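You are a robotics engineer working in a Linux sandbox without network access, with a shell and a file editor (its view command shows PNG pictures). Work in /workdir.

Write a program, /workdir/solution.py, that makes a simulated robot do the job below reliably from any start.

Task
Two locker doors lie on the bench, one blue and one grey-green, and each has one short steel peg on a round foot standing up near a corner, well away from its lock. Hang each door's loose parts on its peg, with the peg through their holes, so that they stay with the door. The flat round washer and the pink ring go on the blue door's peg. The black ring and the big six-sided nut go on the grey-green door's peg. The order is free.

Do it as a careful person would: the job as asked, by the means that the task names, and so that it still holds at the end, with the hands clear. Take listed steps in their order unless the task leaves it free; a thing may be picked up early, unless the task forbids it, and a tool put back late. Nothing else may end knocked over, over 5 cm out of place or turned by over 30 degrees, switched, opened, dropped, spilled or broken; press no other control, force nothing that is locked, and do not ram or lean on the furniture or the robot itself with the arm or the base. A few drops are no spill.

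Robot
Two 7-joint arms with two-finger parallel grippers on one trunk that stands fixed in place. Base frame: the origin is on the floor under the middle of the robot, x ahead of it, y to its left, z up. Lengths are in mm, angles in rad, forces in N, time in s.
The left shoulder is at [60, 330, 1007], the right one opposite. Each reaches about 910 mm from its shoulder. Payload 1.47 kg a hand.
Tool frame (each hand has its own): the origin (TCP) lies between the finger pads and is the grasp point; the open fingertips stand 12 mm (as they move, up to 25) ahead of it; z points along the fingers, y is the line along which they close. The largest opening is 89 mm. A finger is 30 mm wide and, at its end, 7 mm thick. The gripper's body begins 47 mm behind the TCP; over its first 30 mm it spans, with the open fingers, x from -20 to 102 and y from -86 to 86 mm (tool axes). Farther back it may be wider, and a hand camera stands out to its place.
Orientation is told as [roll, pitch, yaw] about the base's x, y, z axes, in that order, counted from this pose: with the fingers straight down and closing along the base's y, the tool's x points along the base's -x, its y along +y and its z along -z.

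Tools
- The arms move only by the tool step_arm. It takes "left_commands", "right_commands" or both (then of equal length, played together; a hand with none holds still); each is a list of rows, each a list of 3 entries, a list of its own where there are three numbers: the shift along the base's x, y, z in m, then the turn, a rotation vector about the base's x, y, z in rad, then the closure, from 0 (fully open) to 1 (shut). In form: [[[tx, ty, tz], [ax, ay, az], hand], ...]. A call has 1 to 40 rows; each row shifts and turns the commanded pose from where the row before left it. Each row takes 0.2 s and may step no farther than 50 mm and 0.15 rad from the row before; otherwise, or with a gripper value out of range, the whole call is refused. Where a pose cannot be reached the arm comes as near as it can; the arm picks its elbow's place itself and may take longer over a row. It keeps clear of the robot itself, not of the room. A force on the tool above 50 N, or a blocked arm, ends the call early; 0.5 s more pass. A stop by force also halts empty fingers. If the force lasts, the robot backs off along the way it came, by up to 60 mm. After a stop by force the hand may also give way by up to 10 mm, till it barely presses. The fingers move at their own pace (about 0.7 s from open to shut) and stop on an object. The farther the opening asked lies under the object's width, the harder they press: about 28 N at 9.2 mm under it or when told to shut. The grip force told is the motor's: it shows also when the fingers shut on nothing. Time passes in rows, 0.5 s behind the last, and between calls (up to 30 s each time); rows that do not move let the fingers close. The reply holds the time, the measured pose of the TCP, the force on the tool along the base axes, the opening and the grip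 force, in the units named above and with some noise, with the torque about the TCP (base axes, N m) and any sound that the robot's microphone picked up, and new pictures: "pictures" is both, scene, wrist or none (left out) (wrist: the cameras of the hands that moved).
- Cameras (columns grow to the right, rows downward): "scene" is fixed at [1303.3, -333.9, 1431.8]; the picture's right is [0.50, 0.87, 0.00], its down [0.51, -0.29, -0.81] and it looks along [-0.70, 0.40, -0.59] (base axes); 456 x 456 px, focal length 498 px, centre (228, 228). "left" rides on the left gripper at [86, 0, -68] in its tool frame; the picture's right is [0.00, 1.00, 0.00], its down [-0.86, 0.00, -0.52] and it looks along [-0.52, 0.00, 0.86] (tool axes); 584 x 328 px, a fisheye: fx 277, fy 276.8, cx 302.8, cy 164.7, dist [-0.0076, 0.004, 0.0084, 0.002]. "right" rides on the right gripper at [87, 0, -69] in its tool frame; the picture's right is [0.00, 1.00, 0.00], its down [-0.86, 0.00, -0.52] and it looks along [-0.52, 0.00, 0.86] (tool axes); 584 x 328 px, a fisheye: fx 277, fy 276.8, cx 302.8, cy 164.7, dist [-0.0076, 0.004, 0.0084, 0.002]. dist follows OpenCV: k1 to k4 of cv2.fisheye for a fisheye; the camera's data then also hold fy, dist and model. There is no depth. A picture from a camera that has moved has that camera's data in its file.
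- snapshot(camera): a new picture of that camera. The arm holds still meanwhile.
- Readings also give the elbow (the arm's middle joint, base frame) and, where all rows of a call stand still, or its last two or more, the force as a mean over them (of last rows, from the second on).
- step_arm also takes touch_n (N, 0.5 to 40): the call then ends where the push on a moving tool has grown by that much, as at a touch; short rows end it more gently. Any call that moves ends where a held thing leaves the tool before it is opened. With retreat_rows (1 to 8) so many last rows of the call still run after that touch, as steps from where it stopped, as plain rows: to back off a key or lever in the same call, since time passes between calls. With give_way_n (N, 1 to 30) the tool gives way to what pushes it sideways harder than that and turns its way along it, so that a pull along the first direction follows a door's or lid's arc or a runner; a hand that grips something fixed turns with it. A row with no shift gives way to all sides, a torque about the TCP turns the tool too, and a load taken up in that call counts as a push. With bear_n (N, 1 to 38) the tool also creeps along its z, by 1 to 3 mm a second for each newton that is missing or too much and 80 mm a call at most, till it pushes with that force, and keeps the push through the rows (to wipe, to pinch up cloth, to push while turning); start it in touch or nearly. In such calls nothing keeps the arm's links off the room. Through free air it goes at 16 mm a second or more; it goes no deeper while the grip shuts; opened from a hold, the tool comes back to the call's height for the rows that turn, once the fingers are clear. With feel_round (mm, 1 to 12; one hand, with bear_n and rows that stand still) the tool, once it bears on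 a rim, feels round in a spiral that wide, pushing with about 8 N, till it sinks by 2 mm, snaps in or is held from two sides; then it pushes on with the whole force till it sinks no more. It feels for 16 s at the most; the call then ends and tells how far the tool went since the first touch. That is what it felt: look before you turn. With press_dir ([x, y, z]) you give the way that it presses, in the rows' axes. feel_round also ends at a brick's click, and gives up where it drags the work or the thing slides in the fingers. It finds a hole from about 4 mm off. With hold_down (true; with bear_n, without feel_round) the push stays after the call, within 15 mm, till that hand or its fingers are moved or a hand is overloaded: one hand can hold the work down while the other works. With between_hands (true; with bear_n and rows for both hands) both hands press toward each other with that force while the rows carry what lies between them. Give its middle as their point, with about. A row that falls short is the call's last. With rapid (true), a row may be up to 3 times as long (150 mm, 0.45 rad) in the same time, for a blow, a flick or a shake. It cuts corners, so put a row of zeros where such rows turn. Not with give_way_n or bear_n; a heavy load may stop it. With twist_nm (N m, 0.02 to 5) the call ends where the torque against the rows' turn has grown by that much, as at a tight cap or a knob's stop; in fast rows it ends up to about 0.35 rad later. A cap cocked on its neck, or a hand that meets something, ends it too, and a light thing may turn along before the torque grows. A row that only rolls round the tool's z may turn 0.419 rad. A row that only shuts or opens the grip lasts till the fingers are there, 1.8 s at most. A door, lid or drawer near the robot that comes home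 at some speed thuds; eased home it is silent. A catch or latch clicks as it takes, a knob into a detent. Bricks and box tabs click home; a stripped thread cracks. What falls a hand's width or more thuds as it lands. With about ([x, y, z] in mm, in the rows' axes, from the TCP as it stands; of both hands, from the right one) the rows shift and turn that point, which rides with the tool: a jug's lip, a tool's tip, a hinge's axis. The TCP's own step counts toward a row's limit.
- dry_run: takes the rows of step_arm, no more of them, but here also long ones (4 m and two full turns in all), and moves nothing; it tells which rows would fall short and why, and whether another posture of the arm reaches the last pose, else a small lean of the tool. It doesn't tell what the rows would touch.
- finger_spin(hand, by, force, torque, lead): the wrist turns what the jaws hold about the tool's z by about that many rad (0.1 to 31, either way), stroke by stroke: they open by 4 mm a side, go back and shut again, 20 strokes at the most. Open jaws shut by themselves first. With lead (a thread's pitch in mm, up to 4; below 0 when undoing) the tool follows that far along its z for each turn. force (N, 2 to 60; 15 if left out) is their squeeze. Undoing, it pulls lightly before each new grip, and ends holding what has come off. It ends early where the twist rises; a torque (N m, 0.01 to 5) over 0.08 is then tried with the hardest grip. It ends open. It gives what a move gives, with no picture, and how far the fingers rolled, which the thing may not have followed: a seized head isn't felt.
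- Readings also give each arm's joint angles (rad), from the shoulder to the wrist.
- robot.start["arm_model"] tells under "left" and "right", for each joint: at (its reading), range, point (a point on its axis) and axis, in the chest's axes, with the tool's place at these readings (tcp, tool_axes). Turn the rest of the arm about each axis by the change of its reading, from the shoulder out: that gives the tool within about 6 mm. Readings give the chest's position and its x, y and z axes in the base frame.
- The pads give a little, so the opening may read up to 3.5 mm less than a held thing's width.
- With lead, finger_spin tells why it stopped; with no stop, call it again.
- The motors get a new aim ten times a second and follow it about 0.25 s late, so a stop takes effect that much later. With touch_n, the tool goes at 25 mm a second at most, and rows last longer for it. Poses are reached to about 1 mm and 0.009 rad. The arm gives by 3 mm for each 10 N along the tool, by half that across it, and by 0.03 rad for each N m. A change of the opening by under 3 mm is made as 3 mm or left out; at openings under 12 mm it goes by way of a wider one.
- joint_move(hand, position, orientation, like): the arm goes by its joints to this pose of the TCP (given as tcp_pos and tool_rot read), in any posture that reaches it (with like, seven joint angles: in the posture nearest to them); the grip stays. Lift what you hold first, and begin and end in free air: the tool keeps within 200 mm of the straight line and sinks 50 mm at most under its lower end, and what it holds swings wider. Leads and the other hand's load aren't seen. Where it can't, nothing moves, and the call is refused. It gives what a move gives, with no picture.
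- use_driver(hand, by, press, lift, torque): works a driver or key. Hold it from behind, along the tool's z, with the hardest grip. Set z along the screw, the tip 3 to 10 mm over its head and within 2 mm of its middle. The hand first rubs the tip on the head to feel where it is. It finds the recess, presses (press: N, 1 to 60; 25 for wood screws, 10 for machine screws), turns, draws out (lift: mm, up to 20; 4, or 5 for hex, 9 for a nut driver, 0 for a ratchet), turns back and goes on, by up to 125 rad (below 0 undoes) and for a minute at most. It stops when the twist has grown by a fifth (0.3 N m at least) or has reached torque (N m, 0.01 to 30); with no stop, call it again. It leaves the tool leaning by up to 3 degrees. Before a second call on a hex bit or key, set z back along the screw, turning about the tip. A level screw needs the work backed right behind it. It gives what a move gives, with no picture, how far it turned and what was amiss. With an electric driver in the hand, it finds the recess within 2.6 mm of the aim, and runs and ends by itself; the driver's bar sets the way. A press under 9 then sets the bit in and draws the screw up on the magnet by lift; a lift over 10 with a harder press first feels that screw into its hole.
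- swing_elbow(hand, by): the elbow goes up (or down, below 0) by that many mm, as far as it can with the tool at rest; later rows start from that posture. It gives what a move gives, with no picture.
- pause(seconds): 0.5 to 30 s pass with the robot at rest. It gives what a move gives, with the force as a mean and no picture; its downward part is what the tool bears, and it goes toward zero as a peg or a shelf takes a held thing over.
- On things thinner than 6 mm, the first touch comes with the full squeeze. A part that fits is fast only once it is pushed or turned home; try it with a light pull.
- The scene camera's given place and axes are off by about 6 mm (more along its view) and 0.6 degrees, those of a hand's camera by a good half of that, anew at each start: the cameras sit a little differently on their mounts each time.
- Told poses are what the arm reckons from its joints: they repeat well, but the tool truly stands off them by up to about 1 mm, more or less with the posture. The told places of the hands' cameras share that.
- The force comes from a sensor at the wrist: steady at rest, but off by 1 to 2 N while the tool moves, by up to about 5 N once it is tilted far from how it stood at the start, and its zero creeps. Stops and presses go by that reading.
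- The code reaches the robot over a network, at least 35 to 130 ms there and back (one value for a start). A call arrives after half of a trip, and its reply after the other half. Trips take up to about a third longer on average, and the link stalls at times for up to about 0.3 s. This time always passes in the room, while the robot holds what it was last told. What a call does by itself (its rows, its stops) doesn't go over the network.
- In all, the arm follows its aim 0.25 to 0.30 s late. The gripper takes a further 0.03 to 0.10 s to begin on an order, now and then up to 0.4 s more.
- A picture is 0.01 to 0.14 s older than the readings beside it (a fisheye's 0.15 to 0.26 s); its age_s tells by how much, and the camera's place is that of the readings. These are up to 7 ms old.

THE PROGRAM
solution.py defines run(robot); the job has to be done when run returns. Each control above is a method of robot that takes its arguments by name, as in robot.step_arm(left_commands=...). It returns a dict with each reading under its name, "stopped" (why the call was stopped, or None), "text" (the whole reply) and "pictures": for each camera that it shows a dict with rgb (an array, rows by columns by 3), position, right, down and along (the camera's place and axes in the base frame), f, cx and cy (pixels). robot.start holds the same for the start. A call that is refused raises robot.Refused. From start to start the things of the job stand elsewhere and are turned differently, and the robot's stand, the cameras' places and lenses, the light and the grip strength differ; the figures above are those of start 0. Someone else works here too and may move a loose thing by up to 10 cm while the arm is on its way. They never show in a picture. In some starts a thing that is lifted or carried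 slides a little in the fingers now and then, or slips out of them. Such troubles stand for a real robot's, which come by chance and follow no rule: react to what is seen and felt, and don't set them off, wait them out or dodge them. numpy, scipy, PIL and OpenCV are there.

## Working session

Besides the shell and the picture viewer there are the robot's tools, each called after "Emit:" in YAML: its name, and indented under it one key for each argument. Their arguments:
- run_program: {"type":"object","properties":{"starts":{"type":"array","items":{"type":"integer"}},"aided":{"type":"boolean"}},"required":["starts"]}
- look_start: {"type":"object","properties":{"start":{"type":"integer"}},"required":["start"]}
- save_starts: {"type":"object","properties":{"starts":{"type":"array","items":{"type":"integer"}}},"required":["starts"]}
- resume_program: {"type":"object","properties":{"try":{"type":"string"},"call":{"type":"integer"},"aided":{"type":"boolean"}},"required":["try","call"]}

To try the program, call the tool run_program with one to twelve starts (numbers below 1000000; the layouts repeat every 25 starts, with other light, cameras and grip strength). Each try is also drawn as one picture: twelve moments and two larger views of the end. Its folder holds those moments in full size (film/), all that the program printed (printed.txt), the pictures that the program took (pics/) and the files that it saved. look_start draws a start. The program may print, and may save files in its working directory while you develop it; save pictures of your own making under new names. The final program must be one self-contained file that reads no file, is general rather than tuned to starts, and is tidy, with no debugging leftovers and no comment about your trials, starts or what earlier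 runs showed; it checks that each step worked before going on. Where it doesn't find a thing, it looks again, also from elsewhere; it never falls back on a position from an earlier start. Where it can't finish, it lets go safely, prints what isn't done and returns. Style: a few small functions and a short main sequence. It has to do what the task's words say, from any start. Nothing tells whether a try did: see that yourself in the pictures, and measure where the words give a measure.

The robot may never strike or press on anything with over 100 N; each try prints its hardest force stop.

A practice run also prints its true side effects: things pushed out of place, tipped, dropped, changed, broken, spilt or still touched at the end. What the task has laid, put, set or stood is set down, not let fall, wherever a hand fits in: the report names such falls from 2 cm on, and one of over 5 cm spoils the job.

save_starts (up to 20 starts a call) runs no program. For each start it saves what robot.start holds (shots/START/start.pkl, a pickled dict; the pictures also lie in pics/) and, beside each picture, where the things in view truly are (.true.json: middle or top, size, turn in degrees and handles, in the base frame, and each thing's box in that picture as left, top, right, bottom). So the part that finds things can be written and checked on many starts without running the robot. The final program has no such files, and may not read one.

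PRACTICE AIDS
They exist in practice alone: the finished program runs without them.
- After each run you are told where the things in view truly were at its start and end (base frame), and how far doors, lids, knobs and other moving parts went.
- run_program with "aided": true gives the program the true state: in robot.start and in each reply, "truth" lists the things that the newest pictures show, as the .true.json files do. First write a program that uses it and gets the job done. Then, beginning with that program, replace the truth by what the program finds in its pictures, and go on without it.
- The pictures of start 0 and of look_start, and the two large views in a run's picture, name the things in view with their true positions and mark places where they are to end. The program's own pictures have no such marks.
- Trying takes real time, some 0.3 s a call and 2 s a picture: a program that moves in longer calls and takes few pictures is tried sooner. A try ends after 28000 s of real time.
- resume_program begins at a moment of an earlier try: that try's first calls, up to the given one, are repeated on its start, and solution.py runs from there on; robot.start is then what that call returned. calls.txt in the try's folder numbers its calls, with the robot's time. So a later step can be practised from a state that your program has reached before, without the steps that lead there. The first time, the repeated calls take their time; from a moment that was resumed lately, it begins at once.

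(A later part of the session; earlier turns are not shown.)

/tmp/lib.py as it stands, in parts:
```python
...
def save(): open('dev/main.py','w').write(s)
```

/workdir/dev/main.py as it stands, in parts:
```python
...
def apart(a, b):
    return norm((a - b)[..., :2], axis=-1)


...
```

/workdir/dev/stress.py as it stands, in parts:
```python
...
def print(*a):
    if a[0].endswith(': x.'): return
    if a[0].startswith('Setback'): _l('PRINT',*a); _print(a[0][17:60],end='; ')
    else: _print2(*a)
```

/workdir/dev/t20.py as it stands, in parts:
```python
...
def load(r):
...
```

View /tmp/a.png

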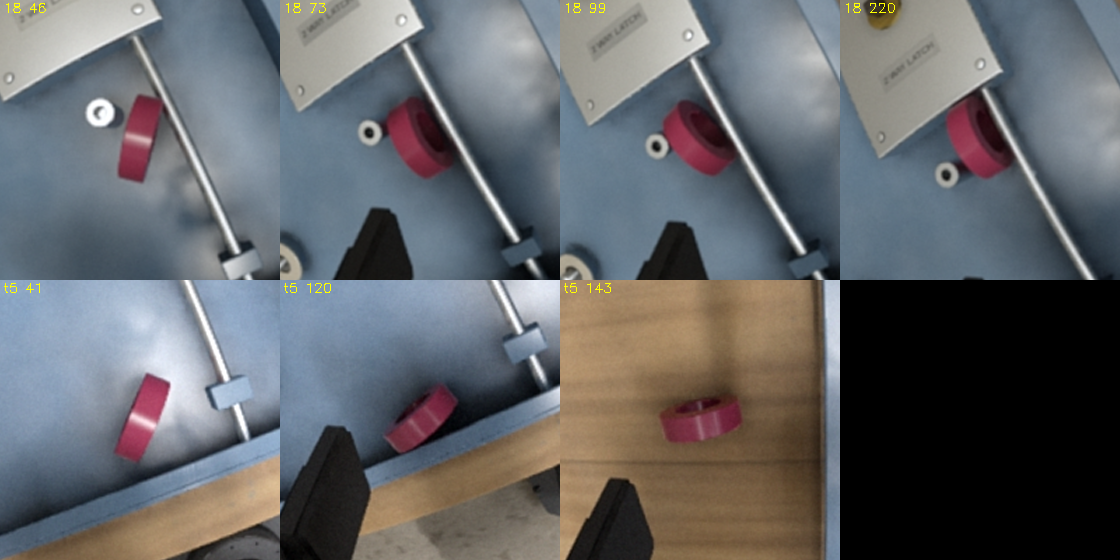

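```bash
cd /workdir && cp dev/main.py solution.py && wc -l dev/main.py && sed -n 1,430p dev/main.py
```

```text
843 dev/main.py
"""Hang each locker door's loose parts on its peg, guided by the hand cameras and by touch.

Lengths are in mm and angles in rad, in the robot's base frame. A thing's place is the middle of
its top face (a peg's: of its foot). A hand's pose is (x, y, z, heading, tilt): the fingers close
level and lean by tilt from straight down toward the heading, with the camera on their upper side.
"""
from collections import namedtuple
from contextlib import suppress
from itertools import permutations, product

import cv2
import numpy as np
from numpy.linalg import norm
from scipy.optimize import least_squares
from scipy.spatial.transform import Rotation

TILTS, HEADINGS = np.arange(0, 1.16, 0.05), np.arange(-16, 17) / 10

# Size of a thing; then how it is taken: the opening, the tilts that will do and the height of the
# fingertips over its underside. Only upright fingers get hold of the thin washer.
Thing = namedtuple("Thing", "radius hole height opening tilts lift", defaults=[None] * 3)
THINGS = {
    "washer": Thing(16.4, 7.3, 3, 41, TILTS[:1], 0.0),
    "pink ring": Thing(20.5, 12.1, 12, 49, TILTS[6:], 1.5),
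    "black ring": Thing(20.5, 12.1, 12, 49, TILTS[6:], 1.5),
    "nut": Thing(12, 6.7, 13, 33, TILTS[6:], 2.5),
    "peg": Thing(13, 0, 12),
}
# The pegs are short. To have them pass through every hole, the pink ring goes on top of the
# washer and the black ring goes down around the nut.
JOBS = {"blue": ["washer", "pink ring"], "grey-green": ["nut", "black ring"]}

BENCH = 780.0
FOOT_TOP, NUT_TOP, PEG_TIP, DOOR_RIM, CARRY = BENCH + np.array([15, 28, 29, 30, 48])
UP = np.array([0.0, 0.0, 1.0])
CAMERA, CAMERA_LEAN = np.array([86, 0, -68]), 0.545  # in the tool frame
FINGERTIP = np.array([-15, 0, 25.4])  # the lowest edge of the leaning fingers
BETWEEN_TIPS = np.array([-5, 0, 20])
HOVER, NEAR_LOOK, FAR_LOOK = 55, 190, 290
NEAREST_SPOT = 480  # the arms cramp when they look down at the bench from any nearer
UPRIGHT_REACH = 700  # how far from its shoulder a hand gets with the fingers straight down
SURVEY, SECOND_SURVEY = (np.array([(NEAREST_SPOT + 200 * row, 35 + 105 * column, BENCH)
                                   for column in range(-5, 6) for row in range(3)
                                   if (row + column) % 2 == odd and row + abs(column) <= 5]) for odd in (1, 0))
FAIR_MATCH, GOOD_MATCH = 0.38, 0.5  # scores that do to follow a thing, and to know it
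ATTEMPTS = 16

Match = namedtuple("Match", "score place yaw")


class Setback(Exception):
    """A step did not work; the message says which."""


# ---------------------------------------------------------------- geometry

def level(heading):
    return np.stack([np.cos(heading), np.sin(heading), np.zeros_like(heading)], -1)


def heading_of(way):
    return np.arctan2(way[1], way[0])


def facing_flats(direction):
    """The directions in which the flats of a six-sided thing face, given one of them."""
    return direction + np.arange(-6, 7) * np.pi / 3


def apart(a, b):
    return norm((a - b)[..., :2], axis=-1)


def tool_axes(heading, tilt):
    ahead, cos, sin = level(heading), np.cos(tilt), np.sin(tilt)
    return np.column_stack([cos * ahead + sin * UP, np.cross(ahead, UP), sin * ahead - cos * UP])


def pose_for(point, heading, tilt, tool_point):
    """The pose that brings a point of the tool frame to a point of the room."""
    return np.r_[point - tool_axes(heading, tilt) @ tool_point, heading, tilt]


def raised(pose, by):
    return pose + [0, 0, by, 0, 0]


# ---------------------------------------------------------------- pictures

def project(picture, points, mount=np.zeros(6)):
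    """Pixels of points in a fisheye picture; mount shifts and turns the camera from its told place."""
    axes = np.column_stack([picture["right"], picture["down"], picture["along"]])
    local = ((points - picture["position"]) @ axes - mount[:3]) @ cv2.Rodrigues(mount[3:])[0]
    radius = norm(local[..., :2], axis=-1, keepdims=True) + 1e-9
    angle = np.arctan2(radius, local[..., 2:])
    angle *= np.polyval([*picture["dist"][::-1], 1], angle ** 2)
    return local[..., :2] * angle / radius * [picture["f"], picture["fy"]] + [picture["cx"], picture["cy"]]


def sample(picture, points):
    """Colours at a 2-D array of points; NaN outside the picture."""
    pixels = project(picture, points, picture["mount"]).astype(np.float32)
    colours = cv2.remap(picture["rgb"].astype(np.float32), pixels, None, cv2.INTER_CUBIC,
                        borderValue=(np.nan,) * 3)
    return np.maximum(colours, 0) + 10


def grid(centre, span, scale):
    steps = np.arange(-span * scale, span * scale + 1) / scale
    return centre + np.stack(np.meshgrid(steps, steps, 0, indexing="ij"), -1)[:, :, 0]


def log_colour(picture, place, radius):
    """Median log (red, green, blue) on a level circle."""
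    circle = place + radius * level(np.linspace(0, 2 * np.pi, 36))
    return np.log(np.median(sample(picture, circle[None])[0], axis=0))


def wood_warmth(picture):
    """The log of red over blue above which a colour is the bench's wood."""
    rgb = picture["rgb"][::4, ::4] + 10.0
    return 0.55 * np.percentile(np.log(rgb[..., 0] / rgb[..., 2]), 85)


def has_colour_of(name, picture, place):
    thing = THINGS[name]
    red, green, blue = log_colour(picture, place, thing.radius - 3.5)
    pink, brass = red + blue - 2 * green > 0.2, green - blue > 0.25
    return {"pink ring": pink, "black ring": not pink}.get(name, not (pink or brass))


def edge_field(view, scale):
    """Edges as complex numbers: twice the direction, with a strength that levels off at 1."""
    along_x, along_y = np.gradient(cv2.GaussianBlur(np.sqrt(view), (0, 0), 0.4 + 0.3 * scale), axis=(0, 1))
    field = np.nan_to_num(((along_x + 1j * along_y) ** 2).sum(-1))
    strength = np.sqrt(np.abs(field)) + 1e-6
    return field / (strength * (strength + 0.15 / np.sqrt(scale)))


def outline_kernel(name, yaw, scale):
    """The edge field that a thing's top face gives: its rim and its hole."""
    thing = THINGS[name]
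    normals = circle = np.exp(2j * np.pi * (np.arange(120) + 0.5) / 120)
    if name == "nut":
        normals = np.exp(1j * np.pi / 3 * np.round(np.angle(circle) * 3 / np.pi))
    points = thing.radius * circle / (circle / normals).real
    if thing.hole:
        inner = circle[::4 if name == "nut" else 2]
        points, normals = np.r_[points, thing.hole * inner], np.r_[normals, inner]
    points, normals = points * np.exp(1j * yaw) * scale, normals * np.exp(1j * yaw)
    steps = np.arange(-(thing.radius + 3) * scale, (thing.radius + 3) * scale + 1)[:, None]
    rows, columns = (np.maximum(1 - np.abs(steps - p), 0) for p in (points.real, points.imag))
    return (rows * normals ** 2) @ columns.T / len(points)


def matches(picture, name, around, span, scale, least):
    """Where the thing's outline shows on the level of a place, best first."""
    margin = 26
    field = edge_field(sample(picture, grid(around, span + margin, scale)), scale)
    yaws = np.arange(6 * scale if name == "nut" else 1) * np.pi / (18 * scale)
    scores = np.array([sum(cv2.filter2D(np.float32(part(field)), -1, part(outline_kernel(name, yaw, scale)))
                           for part in (np.real, np.imag)) for yaw in yaws])
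    scores = scores[:, margin * scale:-margin * scale, margin * scale:-margin * scale]
    if name == "nut":  # round things fit as well when the outline is turned from flats to corners
        scores = np.minimum(scores, 2.5 * (scores - np.roll(scores, len(yaws) // 2, axis=0)))
    best, places = scores.max(0), grid(around, span, scale)
    peaks = (best == cv2.dilate(best, np.ones((15 * scale,) * 2))) & (best > least)
    found = [Match(best[i, j], places[i, j], yaws[scores[:, i, j].argmax()]) for i, j in np.argwhere(peaks)]
    return sorted(found, key=lambda m: -m.score)


def see(picture, name, around, span=12):
    """The thing in a close picture, about where it is expected."""
    found = matches(picture, name, around, span, 4, FAIR_MATCH)
    if not found:
        raise Setback(f"the {name} is not where it was expected")
    return found[0]


def intersect(pictures, places, leeway):
    """The point that several pictures show at these places, and the change of the camera's mount
    that suits them best. leeway: how far the point and the mount are likely to be off."""
    pixels = [project(picture, place, picture["mount"]) for picture, place in zip(pictures, places)]
    guess = np.mean(places, axis=0)

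    def misfit(scaled):
        point, change = guess + (scaled * leeway)[:3], (scaled * leeway)[3:]
        return np.r_[np.ravel([project(picture, point, picture["mount"] + change) - pixel
                               for picture, pixel in zip(pictures, pixels)]), scaled]

    change = least_squares(misfit, np.zeros(9)).x * leeway
    return guess + change[:3], change[3:]


def likely_places(pictures, name, tops, taken):
    """The few best places for a thing in pictures from high up, away from the taken ones."""
    found = []
    for picture, top in product(pictures, tops):
        drop = (top - picture["position"][2]) / picture["along"][2]
        middle = picture["position"] + drop * picture["along"]
        found += [m for m in matches(picture, name, middle, 240, 1, GOOD_MATCH)
                  if has_colour_of(name, picture, m.place)]
    places = []
    for match in sorted(found, key=lambda m: -m.score):
        if all(apart(match.place, other) > 22 for other in places + taken):
            places.append(match.place)
    return places[:4]


def edge_strength(picture, points):
    return np.abs(edge_field(sample(picture, points), 1))


def sharp_edges(pictures, place):
    """Points around a place where both pictures show an edge too sharp for grain or shadow."""
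    points = grid(place, 70, 1)
    first, second = (edge_strength(picture, points) for picture in pictures)
    return points[np.minimum(first, cv2.dilate(second, np.ones((7, 7)))) > 0.87]


def new_edges(before, after, points):
    """The edges in a picture that an earlier one from the same place lacks."""
    known = cv2.dilate(edge_strength(before, points), np.ones((5, 5)))
    return np.maximum(edge_strength(after, points) - known, 0)


def map_bench(pictures):
    """Points on the borders of all that stands on the bench, and points with bare wood all around."""
    points = grid(np.r_[SURVEY.mean(0)[:2], DOOR_RIM], 720, 0.5)
    wood = np.zeros(points.shape[:2], bool)
    for picture in pictures:
        red, _, blue = cv2.split(cv2.GaussianBlur(sample(picture, points), (0, 0), 0.6))
        near = apart(points, picture["position"]) < 330
        wood |= near & (np.log(red / blue) > wood_warmth(picture)) & (red > 0.5 * np.median(picture["rgb"]))
    things = cv2.morphologyEx(np.uint8(~wood), cv2.MORPH_OPEN, np.ones((5, 5)))
    borders = things > cv2.erode(things, np.ones((15, 15)))
    return points[borders], points[cv2.dilate(things, np.ones((61, 61))) == 0]


# ---------------------------------------------------------------- the hands

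class Hand:
    def __init__(self, robot, side):
        outward = 1 if side == "left" else -1
        self.robot, self.side, self.reply = robot, side, robot.start
        self.shoulder = np.array([60, 330 * outward, 1007])
        self.rest = np.array([450, 520 * outward, 1020, 0, 0])
        self.rest_joints, self.mount = None, np.zeros(6)
        self.closure, self.tilt = 0.0, 0.0  # the tilt at which a held part is to be set down

    def read(self, name):
        return np.array(self.reply[f"{self.side}_{name}"])

    @property
    def tcp(self):
        return self.read("tcp_pos")

    @property
    def axes(self):
        return Rotation.from_euler("xyz", self.read("tool_rot")).as_matrix() * [-1, 1, -1]

    def where(self, tool_point):
        return self.tcp + self.axes @ tool_point

    def in_tool(self, point):
        return (point - self.tcp) @ self.axes

    def heading_to(self, place):
        return heading_of(place - self.shoulder)

    def reaches(self, pose):
        """Whether the wrist, 247 mm behind the TCP and 76 mm to its side, is well within reach."""
        forward = tool_axes(*pose[3:])[:, 2]
        to_wrist = pose[:3] - 247 * forward - self.shoulder
        return np.hypot(to_wrist @ forward, norm(np.cross(to_wrist, forward)) - 76) < 640

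    def first_in_reach(self, poses):
        return next((pose for pose in poses if self.reaches(pose)), poses[-1])

    def send(self, shifts, turns, about=None, **options):
        """Play rows of shifts and turns; about is a point of the tool frame."""
        if about is not None:
            options["about"] = (self.axes @ about).tolist()
        if "bear_n" in options:
            options["press_dir"] = [0, 0, -1]
        rows = [[(shift / 1000).tolist(), turn.tolist(), self.closure]
                for shift, turn in zip(*np.broadcast_arrays(shifts, turns))]
        self.reply = self.robot.step_arm(**{f"{self.side}_commands": rows}, **options)

    def play(self, shift=0 * UP, turn=0 * UP, step=40, rows=1, **options):
        rows = int(np.clip(np.ceil(max(norm(shift) / step, norm(turn) / 0.14)), rows, 40))
        self.send([shift / rows] * rows, turn / rows, **options)

    def turn_to(self, pose):
        return Rotation.from_matrix(tool_axes(*pose[3:]) @ self.axes.T).as_rotvec()

    def move_by_joints(self, pose):
        """Go to a pose high over the bench, in the posture nearest to the arm's first one at rest."""
        self.play(max(self.rest[2] - 30 - self.tcp[2], 0) * UP)
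        orientation = Rotation.from_matrix(tool_axes(*pose[3:]) * [-1, 1, -1]).as_euler("xyz")
        with suppress(self.robot.Refused):
            self.reply = self.robot.joint_move(hand=self.side, position=pose[:3].tolist(),
                                               orientation=orientation.tolist(), like=self.rest_joints)

    def move(self, pose):
        for attempt in range(4):
            if attempt == 2:  # the shoulder may have wound itself up to its limit
                self.move_by_joints(self.rest)
                self.move_by_joints(raised(pose, 70))
            self.play(pose[:3] - self.tcp, self.turn_to(pose))
            if self.reply["stopped"]:
                raise Setback(self.reply["stopped"].split(";")[0])
            if norm(pose[:3] - self.tcp) < 4 and norm(self.turn_to(pose)) < 0.03:
                return
        raise Setback(f"the {self.side} hand fell short of its goal")

    def feel(self, shift, force=2, step=1.5):
        """Go slowly, until a touch."""
        self.play(shift, step=step, touch_n=force)

    def rise(self):
        """Go straight up until the fingertips are clear of the doors; let go of what resists."""
        clear = self.tcp + max(CARRY + 2 - self.where(FINGERTIP)[2], 0) * UP
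        if self.holds() and clear[2] > self.tcp[2] + 10:
            self.play(2 * UP)
            self.feel(clear - self.tcp, 5, step=4)
            if self.reply["stopped"]:
                self.loosen()
        self.play(clear - self.tcp, step=15)

    def grip(self, opening):
        self.closure = 1 - opening / 89
        self.play()

    def loosen(self):
        self.grip(self.read("finger_gap") + 10)

    def reach_down(self, pose, opening):
        """Lower the open fingers until they touch; returns how far above the pose their tips are."""
        self.tilt = pose[4]
        self.move(raised(pose, HOVER))
        self.grip(opening)
        self.feel(pose[:3] - self.tcp - 8 * UP)
        drawn_back = 0.0027 * (opening - 19) ** 2 * np.cos(pose[4])  # the tips move on arcs
        return self.tcp[2] + drawn_back - pose[2] if self.reply["stopped"] else 0

    def holds(self):
        return self.closure == 1 and self.read("finger_gap") > 1.5

    def look(self):
        self.play(rows=4, pictures="wrist")
        return dict(self.reply["pictures"][self.side], mount=self.mount)

    def look_at(self, place, height, sideways=0, swing=0, least_tilt=0.3):
        heading, self.closure = self.heading_to(place) + swing, 0.0
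        eye = place + height * UP + sideways * level(heading + np.pi / 2)
        self.move(self.first_in_reach([
            pose_for(eye - height * np.tan(tilt - CAMERA_LEAN) * level(heading), heading, tilt, CAMERA)
            for tilt in TILTS[TILTS >= least_tilt]]))
        return self.look()

    def look_closely(self, place):
        return [self.look_at(place, NEAR_LOOK, sideways) for sideways in (-45, 45)]

    def turn_camera_outward(self):
        """Go to rest and make the half turn of the wrist, the way round that its range allows."""
        last_axis = self.robot.start["arm_model"][self.side]["axis"][-1]
        way = np.sign(self.read("joint angles")[-1] * last_axis[2])
        for heading in (np.pi, np.pi / 2, 0):
            self.move(np.r_[self.rest[:3], way * heading, 0])
        self.rest_joints = self.read("joint angles").tolist()

    def park(self):
        if norm(self.tcp - self.rest[:3]) > 20:
            self.move_by_joints(self.rest)
            self.move(self.rest)


# ---------------------------------------------------------------- finding things

class Bench:
    """The two hands, and what is known about the things before them."""

    def __init__(self, robot):
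        self.hands = [Hand(robot, side) for side in ("left", "right")]
        self.places, self.pegs = {}, {}
        self.hung = {door: [] for door in JOBS}
        self.attempts = {name: 0 for name in THINGS}
        self.tried = []  # grasps that are not worth repeating
        self.ring_headings = []  # grasps that may meet the black ring's flats
        self.first_pictures = self.rims = self.bare = self.edges = None

    def hand_for(self, *places):
        """The hand that has the shorter reach to these places; the other gets out of its way."""
        self.hands.sort(key=lambda hand: apart(np.array(places), hand.shoulder).max())
        self.hands[1].park()
        return self.hand

    @property
    def hand(self):
        """The hand that is at work."""
        return self.hands[0]

    @property
    def front(self):
        """The x of the doors' near edges. Before them there is only bench, and then its edge."""
        return min(peg[0] for peg in self.pegs.values()) - 90

    def survey(self, spots):
        return [self.hand_for(spot).look_at(spot, FAR_LOOK, least_tilt=0.5) for spot in spots]

    def others(self, name):
        return [place for other, place in self.places.items() if other != name]

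    def to_do(self):
        return [(name, door) for door, names in JOBS.items() for name in names
                if name not in self.hung[door] and self.attempts[name] < ATTEMPTS]


def inspect(hand, name, place):
    """Measure a thing's place, height and turn from two close pictures, and the edges around it."""
    pictures = hand.look_closely(place)
    for _ in range(2):
        found = [see(picture, name, place, 16) for picture in pictures]
        place, _ = intersect(pictures, [m.place for m in found], np.r_[50, 50, 50, np.zeros(6)])
    if apart(found[0].place, found[1].place) > 2.5 or place[2] < BENCH + THINGS[name].height - 8:
        raise Setback(f"two pictures of the {name} do not agree")
    best = max(found, key=lambda m: m.score)
    if best.score < GOOD_MATCH or not any(has_colour_of(name, picture, place) for picture in pictures):
        raise Setback(f"that is not the {name}")
```

```bash
cd /workdir && sed -n 431,900p dev/main.py
```

```text
    return best._replace(place=place), sharp_edges(pictures, place)


def calibrate(hand, peg):
    """Look at a peg from several sides, to learn its place and how the camera sits on the hand."""
    views = ((175, -90, -0.8, 0.35), (175, 90, -0.8, 0.35), (145, 0, 0, 0), (175, 0, 0, 0.6),
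             (175, -90, 0.8, 0.35), (175, 90, 0.8, 0.35))
    pictures = [hand.look_at(peg, *view) for view in views]
    for _ in range(2):
        places = [see(picture, "peg", peg, 18).place for picture in pictures]
        peg, change = intersect(pictures, places, np.r_[50, 50, 0.7, 3, 3, 7, [0.005] * 3])
        hand.mount += change  # in place, so that it also holds for the pictures taken so far
    return peg


def find_pegs(bench):
    """Survey the bench, tell the doors apart by colour and calibrate each hand on its nearer peg."""
    pictures = []
    for spots in (SURVEY, SECOND_SURVEY):
        pictures += bench.survey(spots)
        pegs = [place for place in likely_places(pictures, "peg", [FOOT_TOP], [])
                if stands_on_door(pictures, place)][:2]
        if len(pegs) == 2:
            break
    else:
        raise Setback("the two pegs were not found")
    first, second = (np.array([log_colour(picture, peg, 32) for picture in pictures]) for peg in pegs)
    if np.nanmedian((first - second) @ [0, -1, 1]) < 0:
        pegs.reverse()
    bench.pegs, bench.first_pictures = dict(zip(JOBS, pegs)), pictures
    for hand, other in permutations(bench.hands):
        other.park()
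        door = min(JOBS, key=lambda d: apart(bench.pegs[d], hand.shoulder))
        bench.pegs[door] = calibrate(hand, bench.pegs[door])


def find_parts(bench):
    """Map the bench from the first pictures, and note where each part seems to lie."""
    bench.rims, bench.bare = map_bench(bench.first_pictures)
    for name in ("pink ring", "black ring", "washer", "nut"):
        taken = [*bench.pegs.values(), *bench.others(name)]
        for place in likely_places(bench.first_pictures, name, [BENCH + THINGS[name].height], taken)[:1]:
            bench.places[name] = place


def stands_on_door(pictures, place):
    picture = min(pictures, key=lambda p: apart(p["position"], place))
    red, _, blue = log_colour(picture, place - 12 * UP, 32)
    return red - blue < wood_warmth(picture)


def spots_around(place):
    return np.array([(max(place[0] - back, NEAREST_SPOT), place[1] + side, BENCH)
                     for back, side in ((0, 0), (80, -40), (80, 40))])


def recheck_peg(bench, door):
    """Have the part that was hung last looked at again; if the peg is bare, find the peg again."""
    if bench.hung[door]:
        bench.hung[door].pop()
        return
    pictures = bench.survey(spots_around(bench.pegs[door]))
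    for place in likely_places(pictures, "peg", [FOOT_TOP], []):
        if apart(place, bench.pegs[door]) < 150 and stands_on_door(pictures, place):
            bench.pegs[door] = place
            return


def search(bench, name):
    """Places to try for a part: where it was last, then around there, then all over the bench."""
    tops = BENCH + THINGS[name].height + np.array([0, 20, 40])
    surveys = [SURVEY if bench.attempts[name] % 2 else SECOND_SURVEY]
    if name in bench.places:
        yield bench.places[name]
        surveys.insert(0, spots_around(bench.places[name]))
    for spots in surveys:
        yield from likely_places(bench.survey(spots), name, tops, bench.others(name))


def find(bench, name, door):
    for place in search(bench, name):
        try:
            seen, bench.edges = inspect(bench.hand_for(place, bench.pegs[door]), name, place)
        except Setback:
            continue
        bench.places[name] = seen.place
        return seen
    return None


# ---------------------------------------------------------------- taking and hanging

def obstacles(bench, name, place, slack=0):
    """Points near a part that the fingers have to keep off; slack is how far off its place may be."""
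    circle, size = level(np.linspace(0, 2 * np.pi, 24)), THINGS[name].radius + 5
    points = np.vstack([bench.rims, bench.edges[apart(bench.edges, place) > size + slack],
                        *(peg + THINGS["peg"].radius * circle for peg in bench.pegs.values()),
                        *(at + (THINGS[other].radius + 2) * circle
                          for other, at in bench.places.items() if other != name)])
    distance = apart(points, place)
    return points[(distance > size) & (distance < 120) & (points[:, 0] > bench.front - 5)]


def plan_grasp(bench, part, place, goal, points, headings, shares=(0,), slack=0):
    """The pose, fingertips level with the part's underside, that leaves the fingers the most room.
    A share from -1 to 1 shifts the pads along the part, as far as they still cover its middle."""
    hand, plans = bench.hand, []
    straight = hand.heading_to(place)
    for heading, share in product(headings[np.abs(headings - straight) < 1.61], shares):
        for tilt in part.tilts:
            # Leaning fingers end in a wedge; the part belongs in the middle of its width.
            depth, slope, length = (part.height - part.lift) / 2, np.tan(tilt) + 1e-6, 30 * np.cos(tilt)
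            before, behind = min(depth / slope, length), depth * slope
            shift = share * (max((before + behind) / 2 - 3, 0) + slack)
            ahead = (before - behind) / 2 - shift
            pose = pose_for(place - part.height * UP - ahead * level(heading), heading, tilt, FINGERTIP)
            over_goal = pose_for(np.r_[goal[:2], CARRY], hand.heading_to(goal), max(tilt, 0.2), FINGERTIP)
            if all(map(hand.reaches, (pose, raised(pose, HOVER), over_goal))):
                along = (points - place) @ level(heading) + ahead
                across = np.abs((points - place) @ level(heading + np.pi / 2))
                room = np.max([across - part.opening / 2 - 16, along - length, -30 * slope - along], 0)
                repeats = sum(norm((pose - other) * [2, 2, 0, 20, 0]) < 10 for other in bench.tried)
                cost = 3 * abs(heading - straight) + 10 * tilt + 0.3 * abs(shift) + 30 * repeats
                plans.append((room.min(initial=5) - cost, pose))
                break
    return max(plans, key=lambda plan: plan[0])[1] if plans else None


def drag(bench, name, place, points, distance):
    """Hook the shut fingertips into a part's hole and draw it nearer, to where there is room."""
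    hand, goals = bench.hand, place + distance * level(np.arange(16) * np.pi / 8)
    goal = max(goals, key=lambda g: apart(points, g).min(initial=45) - 0.2 * apart(g, hand.shoulder)
               - max(bench.front + 50 - g[0], 0))
    hover, heading = place + (HOVER - THINGS[name].height) * UP, hand.heading_to(place)
    hand.move(hand.first_in_reach([pose_for(hover, heading, tilt, FINGERTIP) for tilt in TILTS[12:]]))
    hand.grip(0)
    hand.feel(-(HOVER + 5) * UP)
    hand.feel(goal - place - 1.5 * UP, 7, step=3)


def bare_spot(bench, near):
    """A point at carrying height over open bench near a place, in easy reach and far from the edge."""
    spots = bench.bare
    flaws = [bench.front + 150 - spots[:, 0], 2 * (apart(spots, bench.hand.shoulder) - UPRIGHT_REACH),
             *(2 * (80 - apart(spots, at)) for at in bench.places.values())]
    cost = apart(spots, near) + 10 * np.maximum(flaws, 0).sum(0)
    return np.r_[spots[cost.argmin(), :2], CARRY]


def lift(bench, hand):
    """Lift a gripped part, first away from any rim, which may overhang it; tells if there was one."""
    tips = hand.where(BETWEEN_TIPS)
    rim = bench.rims[apart(bench.rims, tips) < 28]
    if len(rim):
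        hand.play(3 * UP)
        hand.feel(12 * level(heading_of(tips - rim.mean(0))), 3)
    hand.rise()
    if not hand.holds():
        raise Setback("it did not come up with the fingers")
    return len(rim) > 0


def let_go(bench):
    """Get the hand clear, and set down on the open bench what it still holds."""
    hand = bench.hand
    hand.play(rows=3)
    hand.rise()
    if hand.holds():
        spot = bare_spot(bench, hand.tcp)
        heading = hand.heading_to(spot)
        if hand.read("finger_gap") < 18:  # held by its faces: turn it, to take it by its rim next
            heading += np.copysign(np.pi / 2, heading_of(hand.axes[:, 0]) - heading)
        pose = hand.first_in_reach([pose_for(spot, heading, tilt, FINGERTIP) for tilt in hand.tilt + TILTS[:5]])
        hand.play(pose[:3] - hand.tcp, hand.turn_to(pose))
    if hand.holds():
        hand.feel((BENCH - CARRY - 8) * UP)
        hand.loosen()
        hand.rise()


def set_aside(bench, name, place, slack=0):
    """Grip a part however it lies, and lay it on the open bench."""
    hand, part = bench.hand, THINGS[name]._replace(opening=THINGS[name].opening + 2 * slack, tilts=TILTS)
    pose = plan_grasp(bench, part, np.r_[place[:2], BENCH + part.height], bare_spot(bench, place),
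                      obstacles(bench, name, place, slack), hand.heading_to(place) + HEADINGS,
                      np.linspace(-1, 1, 13 + slack), slack)
    if pose is None:
        raise Setback("it is out of reach")
    bench.tried.append(pose)
    if hand.reach_down(pose, part.opening) > 10 + 2 * slack:  # a part on edge stands higher than a rim
        raise Setback("there was no room for the fingers")
    hand.play((part.lift + 0.6 * slack) * UP)
    hand.grip(0)
    at_rim = lift(bench, hand)
    if slack and not at_rim and hand.read("finger_gap") > 18:  # with nothing to lean on, it stood on edge
        hand.tilt += 0.8
    let_go(bench)


def lay_flat(bench, name):
    """A part that is not found may lean or stand on edge: lay down what is new near its last place."""
    if name in bench.places:
        nearest = np.argsort(apart(SURVEY, bench.places[name]))[:4]
        points = grid(np.r_[bench.places[name][:2], FOOT_TOP], 150, 1)
        change = sum(new_edges(bench.first_pictures[view], picture, points)
                     for view, picture in zip(nearest, bench.survey(SURVEY[nearest])))
        for other in bench.others(name):
            change[apart(points, other) < 32] = 0
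        change = cv2.GaussianBlur(change, (0, 0), THINGS[name].radius)
        if change.max() > 0.055:
            place = points.reshape(-1, 3)[change.argmax()]
            bench.edges = sharp_edges(bench.hand_for(place).look_closely(place), place)
            set_aside(bench, name, place, 12)
            raise Setback("it had to be laid flat")
    bench.attempts[name] += 4  # an odd number in all, so that the next search looks from elsewhere
    raise Setback("it was not found")


def take_hold(bench, hand, name, heading):
    """Shut the fingers on a part. The black ring feels six-sided and sits firmly only if held by its
    flats; the fingers' gap tells how far these are turned from the pads, but not which way."""
    part = THINGS[name]
    hand.play(part.lift * UP)
    hand.grip(0)
    gap = hand.read("finger_gap")
    if abs(gap - 2 * part.radius) > 7:
        hand.grip(part.opening)
        raise Setback("the fingers did not get it")
    skew = np.pi / 6 - np.arccos(min(gap / (2 * part.radius), 1))
    if name == "black ring" and skew > 0.09 and bench.attempts[name] < ATTEMPTS / 2:
        bench.ring_headings = bench.ring_headings[1:] or [heading + skew, heading - skew]
        hand.grip(part.opening)
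        raise Setback("it has to be taken by its flats")


def pick(bench, hand, name, seen, door):
    """Take a part and lift it; returns its place in the tool frame."""
    part, points = THINGS[name], obstacles(bench, name, seen.place)
    square = {"nut": [seen.yaw + np.pi / 2], "black ring": bench.ring_headings}.get(name)
    headings = facing_flats(square[0]) if square else hand.heading_to(seen.place) + HEADINGS
    pose = plan_grasp(bench, part, seen.place, bench.pegs[door], points, headings)
    if pose is None:
        drag(bench, name, seen.place, points, 60)
        raise Setback("it had to be drawn nearer")
    above = hand.reach_down(pose, part.opening)
    place = seen.place + (above < 7) * above * UP
    for match in matches(hand.look(), name, place, 12, 4, FAIR_MATCH)[:1]:  # a door's rim may hide it
        place = match.place
    if apart(place, seen.place) > 6:
        raise Setback("it has moved")
    if above >= 7:
        bench.tried.append(pose)
        hand.rise()
        far = pose[4] > 0.6  # a poor grip might push the part out of reach
        if far != (bench.attempts[name] % 3 == 2):
            drag(bench, name, seen.place, points, 40 if far else 25)
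        else:
            set_aside(bench, name, seen.place)
        raise Setback("there was no room for the fingers")
    take_hold(bench, hand, name, pose[3])
    held = hand.in_tool(place)
    lift(bench, hand)
    may_hide_nut = name == "black ring" and not bench.hung[door]
    if seen.place[2] - part.height > BENCH + 6.5 and not may_hide_nut:
        let_go(bench)
        raise Setback("it lay on something and may be held askew")
    return held


def bring(hand, name, held, place, heading):
    """Move a held part to a place and look at it there; returns the picture and where it is held."""
    if hand.holds():
        hand.move(hand.first_in_reach([pose_for(place, heading, tilt, held) for tilt in hand.tilt + TILTS[:5]]))
        picture = hand.look()
    if not hand.holds():
        raise Setback("it slipped out of the fingers")
    return picture, hand.in_tool(see(picture, name, hand.where(held)).place)


def lies_on_peg(name, place, peg):
    part = THINGS[name]
    return apart(place, peg) < part.radius and place[2] - part.height < PEG_TIP - 6


def rock_down(hand, about, force):
    """Press down while the hand rocks round a point, which eases a tight fit; returns how far it sank."""
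    count, start = np.arange(21), hand.tcp[2]
    leans = 0.015 * np.minimum(np.minimum(count, count[::-1]), 4)[:, None] * level(count * np.pi / 4)
    hand.send(0 * UP, np.diff(leans, axis=0), about, bear_n=force)
    return start - hand.tcp[2]


def press_home(hand, underside):
    for _ in range(4):
        if rock_down(hand, underside, 10) < 1 or hand.where(underside)[2] < FOOT_TOP + 1:
            return


def lower_onto_peg(hand, name, held, seat):
    """Lower a part toward its seat around the peg; returns where it has come to rest."""
    hover = np.r_[seat[:2], CARRY + THINGS[name].height]
    _, held = bring(hand, name, held, hover, hand.heading_to(seat))
    hand.play(hover - 8 * UP - hand.where(held), step=5)
    hand.feel((seat[2] - CARRY) * UP)
    if name == "black ring":  # the nut may stick in it
        press_home(hand, hand.in_tool(hand.where(held) - THINGS[name].height * UP))
    return see(hand.look(), name, hand.where(held)).place


def work_around_nut(hand, name, held, nut, side):
    """Work a ring, held by two flats, down around the nut; returns where it has come to rest.

    The ring's hole has six flats that just fit the nut's. One of them is dipped beside the nut and
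    pushes it against the peg, and twisting lines the two up. Then the ring is levelled and pressed.
    """
    part, straight = THINGS[name], hand.heading_to(nut.place)
    heading = min(facing_flats(nut.yaw + np.pi / 2), key=lambda h: abs(h - straight))
    push = side * level(heading + np.pi / 2)
    dip, twists = 0.25 * np.cross(push, UP), 0.07 * np.diff([0, 2, 3, 1, -1, -3, -2, 0, 2, 0, -2, 0, 1, 0, -1, 0])
    _, held = bring(hand, name, held, np.r_[nut.place[:2], CARRY + part.height], heading)
    underside, edge = (hand.in_tool(hand.where(held) - part.height * UP - back * push) for back in (0, part.hole))
    hand.play(nut.place - (part.hole + 4) * push + 10 * UP - hand.where(edge), dip, rows=3, about=edge)
    hand.feel(-20 * UP)
    hand.play(1.2 * UP)
    hand.feel(12 * push, 4, step=1)
    hand.send(0.1 * push, np.outer(twists, UP), underside)
    hand.feel(-5 * UP, 3, step=1)
    half_way_in = hand.where(underside)[2]
    hand.play(push, -dip, rows=8, about=underside, bear_n=4)
    rock_down(hand, underside, 5)
    if hand.where(underside)[2] > half_way_in + 0.5:
        return np.r_[hand.where(held)[:2], NUT_TOP + part.height]
    hand.play(-2.5 * push)
    press_home(hand, underside)
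    return hand.where(held)


def hang(bench, hand, name, held, door):
    """Carry a part to its peg, seat it there and let go."""
    peg, hung, height = bench.pegs[door], bench.hung[door], THINGS[name].height
    short_of_peg = np.r_[peg[:2], CARRY + height] - 58 * level(hand.heading_to(peg))
    for side in (1, -1) * 3:
        picture, held = bring(hand, name, held, short_of_peg, hand.heading_to(peg))
        if "nut" in hung and not matches(picture, "nut", np.r_[peg[:2], NUT_TOP], 20, 4, GOOD_MATCH):
            hung.remove("nut")  # it has come up in the ring, so the two are lowered together
        seat = np.r_[peg[:2], FOOT_TOP + sum(THINGS[other].height for other in hung)]
        base = see(picture, hung[-1] if hung else "peg", seat, 20)
        peg[:2] = base.place[:2]
        place = (work_around_nut(hand, name, held, base, side) if "nut" in hung
                 else lower_onto_peg(hand, name, held, base.place))
        if lies_on_peg(name, place, peg):
            bench.places[name] = place
            hand.grip(THINGS[name].opening)
            hand.rise()
            return
        held = hand.in_tool(place)
        hand.rise()
    raise Setback("it did not go onto the peg")


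def work_on(bench, name, door):
    """Find a part. It counts as hung once it is seen on its peg; until then, take it there."""
    ring = JOBS[door][-1]
    try:
        seen = find(bench, name, door)
        if seen and lies_on_peg(name, seen.place, bench.pegs[door]):
            bench.hung[door].append(name)
            return
        if not seen:
            lay_flat(bench, name)
        elif name != ring and ring in bench.places and apart(bench.places[ring], bench.pegs[door]) < 12:
            name = ring
            set_aside(bench, ring, bench.places[ring])
            raise Setback("it had to make way on the peg")
        else:
            hang(bench, bench.hand, name, pick(bench, bench.hand, name, seen, door), door)
    except Setback as setback:
        print(f"Setback with the {name}: {setback}.")
        recover(bench, bench.hand, name, door)
    bench.attempts[name] += 1


def recover(bench, hand, name, door):
    """Get the hand clear, and note what has to be looked at again."""
    at_the_part, failed_at_peg = hand.closure > 0, hand.holds()
    let_go(bench)
    if at_the_part:
        bench.places[name] = np.r_[hand.where(BETWEEN_TIPS)[:2], BENCH + THINGS[name].height]
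    hand.park()
    if failed_at_peg:
        recheck_peg(bench, door)


def run(robot):
    bench = Bench(robot)
    try:
        for hand in bench.hands:
            hand.turn_camera_outward()
        try:
            find_pegs(bench)
        except Setback:  # a door may have been moved meanwhile
            find_pegs(bench)
        find_parts(bench)
        while bench.to_do():
            work_on(bench, *bench.to_do()[0])
        for hand in bench.hands:
            hand.park()
    except (Setback, robot.Refused) as setback:
        print(f"Stopping: {setback}.")
        let_go(bench)
    for door, names in JOBS.items():
        for name in names:
            print(f"The {name} is {'on' if name in bench.hung[door] else 'NOT seen on'} the {door} door's peg.")
```

```bash
cd /workdir && cp dev/main.py dev/main_v7.py && cat dev/hook.py && cat dev/stress.py && ls runs | tail -20 && ls runs/029_start18 | head
```

```text
# ======== development logging (not part of the final program) ========
import pickle as _pk, traceback as _tb
_LOG=[]; _PICS=[]; _T={}
_N={'washer':'washer','handle ring':'pink ring','black handle ring':'black ring','big nut':'nut',"blue locker door's stay stud":'bluepeg',"teal locker door's stay stud":'tealpeg'}
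def _l(*a): _LOG.append(' '.join(str(np.round(x,2).tolist()) if isinstance(x,(np.ndarray,float,np.floating)) else str(x) for x in a))
_play=Hand.send
def _hplay(s,*a,**k):
    _play(s,*a,**k); r=s.reply
    for t in r.get('truth') or []:
        if t['name'] in _N: _T[_N[t['name']]]=t
    _l(f"  {r['time_s']:6.1f} {s.side[0]} tcp",s.tcp,'rot',s.read('tool_rot'),'gap',s.read('finger_gap'),'F',s.read('ft_force'),'q',np.round(s.read('joint angles'),1),('STOP '+r['stopped'][:110]) if r['stopped'] else '', 'PIC%d'%len(_PICS) if 'pictures' in k else '',' '.join(f"{n[:3]}({t['centre'][0]:.0f},{t['centre'][1]:.0f},{t['foot_top_z'][0]:.0f} y{t['yaw']:.0f} t{t['tilt']})" for n,t in _T.items() if s.read('finger_gap')<60 and 'peg' not in n and norm(t['centre']-s.tcp)<50))
Hand.send=_hplay
_look=Hand.look
def _hlook(s):
    p=_look(s); p['n']=len(_PICS); p['truth']={_N[t['name']]:t for t in s.reply.get('truth') or [] if t['name'] in _N}; p['tcp']=s.tcp; p['axes']=s.axes; p['gap']=s.read('finger_gap'); _PICS.append(p); return p
Hand.look=_hlook
_see=see
def see(picture,name,around,*a,**k):
    try: m=_see(picture,name,around,*a,**k)
    except Setback:
        _l('    see',picture['n'],name,'FAILED around',around,picture['truth'].get(name,{}).get('centre','')); picture.setdefault('fits',[]).append((name,around,None)); raise
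    picture.setdefault('fits',[]).append((name,around,m._asdict()))
    ts=[t for n,t in picture['truth'].items() if n==name or name=='peg' and n.endswith('peg')]
    e=''
    if ts:
        t=min(ts,key=lambda t:apart(np.array(t['centre']),m.place)); e=f"ERR {np.round(m.place-[*t['centre'][:2],795 if name=='peg' else t['foot_top_z'][1]],1).tolist()} tilt {t['tilt']}"
    _l('    see',picture['n'],name,round(float(m.score),2),m.place,'d',m.place-around,e); return m
def _wrap(n):
    f=globals()[n]
    def g(*a,**k):
        _l(n.upper(),*[x for x in a if isinstance(x,str) or isinstance(x,np.ndarray) and x.size<6])
        try: r=f(*a,**k)
        except Setback as e: _l(n.upper(),'SETBACK',e); raise
        _l(n.upper(),'->',r[0].place if n=='inspect' else r if not isinstance(r,list) else [np.round(x).tolist() for x in r]); return r
    globals()[n]=g
for _n in ('likely_places','inspect','calibrate','plan_grasp','drag','set_aside','lift','let_go','bare_spot','lay_flat','pick','hang','lower_onto_peg','work_around_nut','press_home'): _wrap(_n)
_cal=calibrate
def calibrate(h,p):
    r=_cal(h,p); _l('MOUNT',h.side,h.mount*[1,1,1,1e3,1e3,1e3]); return r
_run=run; _print=print
def print(*a):
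    _l('PRINT',*a)
    if ' is on the ' not in a[0]: _print(*a)
def run(robot):
    try: _run(robot)
    except Exception: _print(_tb.format_exc()[-900:])
    if _T: _print('TRUE',' | '.join(f"{n} {(np.array(_T[n]['centre'][:2])-_T[p]['centre'][:2]).astype(int).tolist()} z{_T[n]['foot_top_z'][0]:.0f} t{_T[n]['tilt']}" for n,p in (('washer','bluepeg'),('pink ring','bluepeg'),('nut','tealpeg'),('black ring','tealpeg')) if n in _T and p in _T))
    open('log.txt','w').write('\n'.join(_LOG)); _pk.dump(_PICS,open('log.pkl','wb'))


# ======== development only: let go of parts on the way, to exercise the recovery ========
_rng=np.random.default_rng(); _drops={}
_hang=hang
def hang(bench,hand,name,held,door):
    if name!='washer' and _drops.get(name,0)<2 and _rng.random()<0.85 and hand.holds():
        _drops[name]=_drops.get(name,0)+1
        peg=bench.pegs[door]; hd=hand.heading_to(peg)
        goal=np.r_[peg[:2],CARRY+THINGS[name].height]-58*level(hd)
        pose=hand.first_in_reach([pose_for(goal,hd,t,held) for t in hand.tilt+TILTS[:5]])
        sh,tn=pose[:3]-hand.tcp,hand.turn_to(pose); n=int(np.ceil(max(norm(sh)/40,norm(tn)/.14)))
        k=int(_rng.integers(max(n-4,0),n+1)); op=1-(hand.read('finger_gap')+8)/89
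        rows=[[(sh/n/1000*(i<n)).tolist(),(tn/n*(i<n)).tolist(),1.0 if i<k else op] for i in range(k+2)]
        hand.reply=hand.robot.step_arm(**{hand.side+'_commands':rows})
        _l('FORCED DROP',name,k,n); _print('drop',name,k,n,end='; ')
        hand.grip(0)
        raise Setback('x')
    return _hang(bench,hand,name,held,door)
_print2=print
def print(*a):
    if a[0].endswith(': x.'): return
    if a[0].startswith('Setback'): _l('PRINT',*a); _print(a[0][17:60],end='; ')
    else: _print2(*a)
026_start117
026_start119
027_start103
027_start116
027_start128
027_start153
028_start0
028_start1
028_start13
028_start15
028_start16
028_start4
028_start6
028_start9
029_start0
029_start11
029_start18
029_start5
029_start8
029_start9
calls.txt
film
film.png
log.pkl
log.txt
pics
printed.txt
solution.py
```

```bash
cd /workdir && python3 - <<'E'
import sys; sys.path.insert(0,'dev'); import ed
ed.rep('''        if change.max() > 0.055:
            place = points.reshape(-1, 3)[change.argmax()]
''','''        if change.max() > 0.055:
            failures = sum(apart(points, pose[:3]) < 45 for pose in bench.tried)
            promise = (change > 0.055) * change * 0.8 ** failures / (100 + apart(points, bench.places[name]))
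            place = points.reshape(-1, 3)[promise.argmax()]
''')
ed.save()
E
grep -n "def lay_flat" -A22 dev/main.py; grep -n "LAY_FLAT\|SET_ASIDE" runs/029_start18/log.txt | head -80; python3 -c "
import pickle;P=pickle.load(open('runs/029_start18/log.pkl','rb'));print(len(P),P[0].keys())"
```

```text
630:def lay_flat(bench, name):
631-    """A part that is not found may lean or stand on edge: lay down what is new near its last place."""
632-    if name in bench.places:
633-        nearest = np.argsort(apart(SURVEY, bench.places[name]))[:4]
634-        points = grid(np.r_[bench.places[name][:2], FOOT_TOP], 150, 1)
635-        change = sum(new_edges(bench.first_pictures[view], picture, points)
636-                     for view, picture in zip(nearest, bench.survey(SURVEY[nearest])))
637-        for other in bench.others(name):
638-            change[apart(points, other) < 32] = 0
639-        change = cv2.GaussianBlur(change, (0, 0), THINGS[name].radius)
640-        if change.max() > 0.055:
641-            failures = sum(apart(points, pose[:3]) < 45 for pose in bench.tried)
642-            promise = (change > 0.055) * change * 0.8 ** failures / (100 + apart(points, bench.places[name]))
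643-            place = points.reshape(-1, 3)[promise.argmax()]
644-            bench.edges = sharp_edges(bench.hand_for(place).look_closely(place), place)
645-            set_aside(bench, name, place, 12)
646-            raise Setback("it had to be laid flat")
647-    bench.attempts[name] += 4  # an odd number in all, so that the next search looks from elsewhere
648-    raise Setback("it was not found")
649-
650-
651-def take_hold(bench, hand, name, heading):
652-    """Shut the fingers on a part. The black ring feels six-sided and sits firmly only if held by its
300:LAY_FLAT pink ring
319:SET_ASIDE pink ring [736.15, -27.42, 795.0]
335:SET_ASIDE SETBACK it did not come up with the fingers
336:LAY_FLAT SETBACK it did not come up with the fingers
395:LAY_FLAT pink ring
414:SET_ASIDE pink ring [731.15, -28.65, 795.0]
430:SET_ASIDE SETBACK it did not come up with the fingers
431:LAY_FLAT SETBACK it did not come up with the fingers
484:LAY_FLAT pink ring
503:SET_ASIDE pink ring [731.43, -28.76, 795.0]
519:SET_ASIDE SETBACK it did not come up with the fingers
520:LAY_FLAT SETBACK it did not come up with the fingers
583:LAY_FLAT pink ring
602:SET_ASIDE pink ring [731.98, -28.9, 795.0]
618:SET_ASIDE SETBACK it did not come up with the fingers
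619:LAY_FLAT SETBACK it did not come up with the fingers
672:LAY_FLAT pink ring
691:SET_ASIDE pink ring [731.98, -28.47, 795.0]
707:SET_ASIDE SETBACK it did not come up with the fingers
708:LAY_FLAT SETBACK it did not come up with the fingers
771:LAY_FLAT pink ring
790:SET_ASIDE pink ring [731.48, -28.85, 795.0]
806:SET_ASIDE SETBACK it did not come up with the fingers
807:LAY_FLAT SETBACK it did not come up with the fingers
864:LAY_FLAT pink ring
883:SET_ASIDE pink ring [731.7, -29.05, 795.0]
899:SET_ASIDE SETBACK it did not come up with the fingers
900:LAY_FLAT SETBACK it did not come up with the fingers
963:LAY_FLAT pink ring
978:SET_ASIDE pink ring [719.78, -32.71, 795.0]
994:SET_ASIDE SETBACK it did not come up with the fingers
995:LAY_FLAT SETBACK it did not come up with the fingers
1061:LAY_FLAT pink ring
1078:SET_ASIDE pink ring [720.7, -32.57, 795.0]
1094:SET_ASIDE SETBACK it did not come up with the fingers
1095:LAY_FLAT SETBACK it did not come up with the fingers
1158:LAY_FLAT pink ring
1173:SET_ASIDE pink ring [733.01, -33.26, 795.0]
1189:SET_ASIDE SETBACK it did not come up with the fingers
1190:LAY_FLAT SETBACK it did not come up with the fingers
1243:LAY_FLAT pink ring
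1262:SET_ASIDE pink ring [736.11, -31.75, 795.0]
1278:SET_ASIDE SETBACK it did not come up with the fingers
1279:LAY_FLAT SETBACK it did not come up with the fingers
1342:LAY_FLAT pink ring
1361:SET_ASIDE pink ring [735.02, -31.94, 795.0]
1377:SET_ASIDE SETBACK it did not come up with the fingers
1378:LAY_FLAT SETBACK it did not come up with the fingers
1440:LAY_FLAT pink ring
1461:SET_ASIDE pink ring [737.52, -32.02, 795.0]
1477:SET_ASIDE SETBACK it did not come up with the fingers
1478:LAY_FLAT SETBACK it did not come up with the fingers
1537:LAY_FLAT pink ring
1556:SET_ASIDE pink ring [735.2, -32.12, 795.0]
1572:SET_ASIDE SETBACK it did not come up with the fingers
1573:LAY_FLAT SETBACK it did not come up with the fingers
1705:LAY_FLAT nut
1720:SET_ASIDE nut [650.57, -285.11, 795.0]
1747:SET_ASIDE -> None
1748:LAY_FLAT SETBACK it had to be laid flat
1808:LAY_FLAT nut
1823:SET_ASIDE nut [753.58, -238.23, 795.0]
1848:SET_ASIDE -> None
1849:LAY_FLAT SETBACK it had to be laid flat
2056:LAY_FLAT black ring
2069:SET_ASIDE black ring [691.49, -279.84, 795.0]
2096:SET_ASIDE -> None
2097:LAY_FLAT SETBACK it had to be laid flat
2164:LAY_FLAT black ring
2177:SET_ASIDE black ring [776.77, -87.87, 795.0]
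2192:SET_ASIDE SETBACK it did not come up with the fingers
2193:LAY_FLAT SETBACK it did not come up with the fingers
2275:LAY_FLAT black ring
2294:SET_ASIDE black ring [771.37, -8.34, 795.0]
2310:SET_ASIDE SETBACK it did not come up with the fingers
2311:LAY_FLAT SETBACK it did not come up with the fingers
2382:LAY_FLAT black ring
2403:SET_ASIDE black ring [817.87, -59.09, 795.0]
2418:SET_ASIDE SETBACK it did not come up with the fingers
2419:LAY_FLAT SETBACK it did not come up with the fingers
848 dict_keys(['position', 'right', 'down', 'along', 'f', 'cx', 'cy', 'fy', 'dist', 'model', 'age_s', 'rgb', 'mount', 'n', 'truth', 'tcp', 'axes', 'gap'])
```

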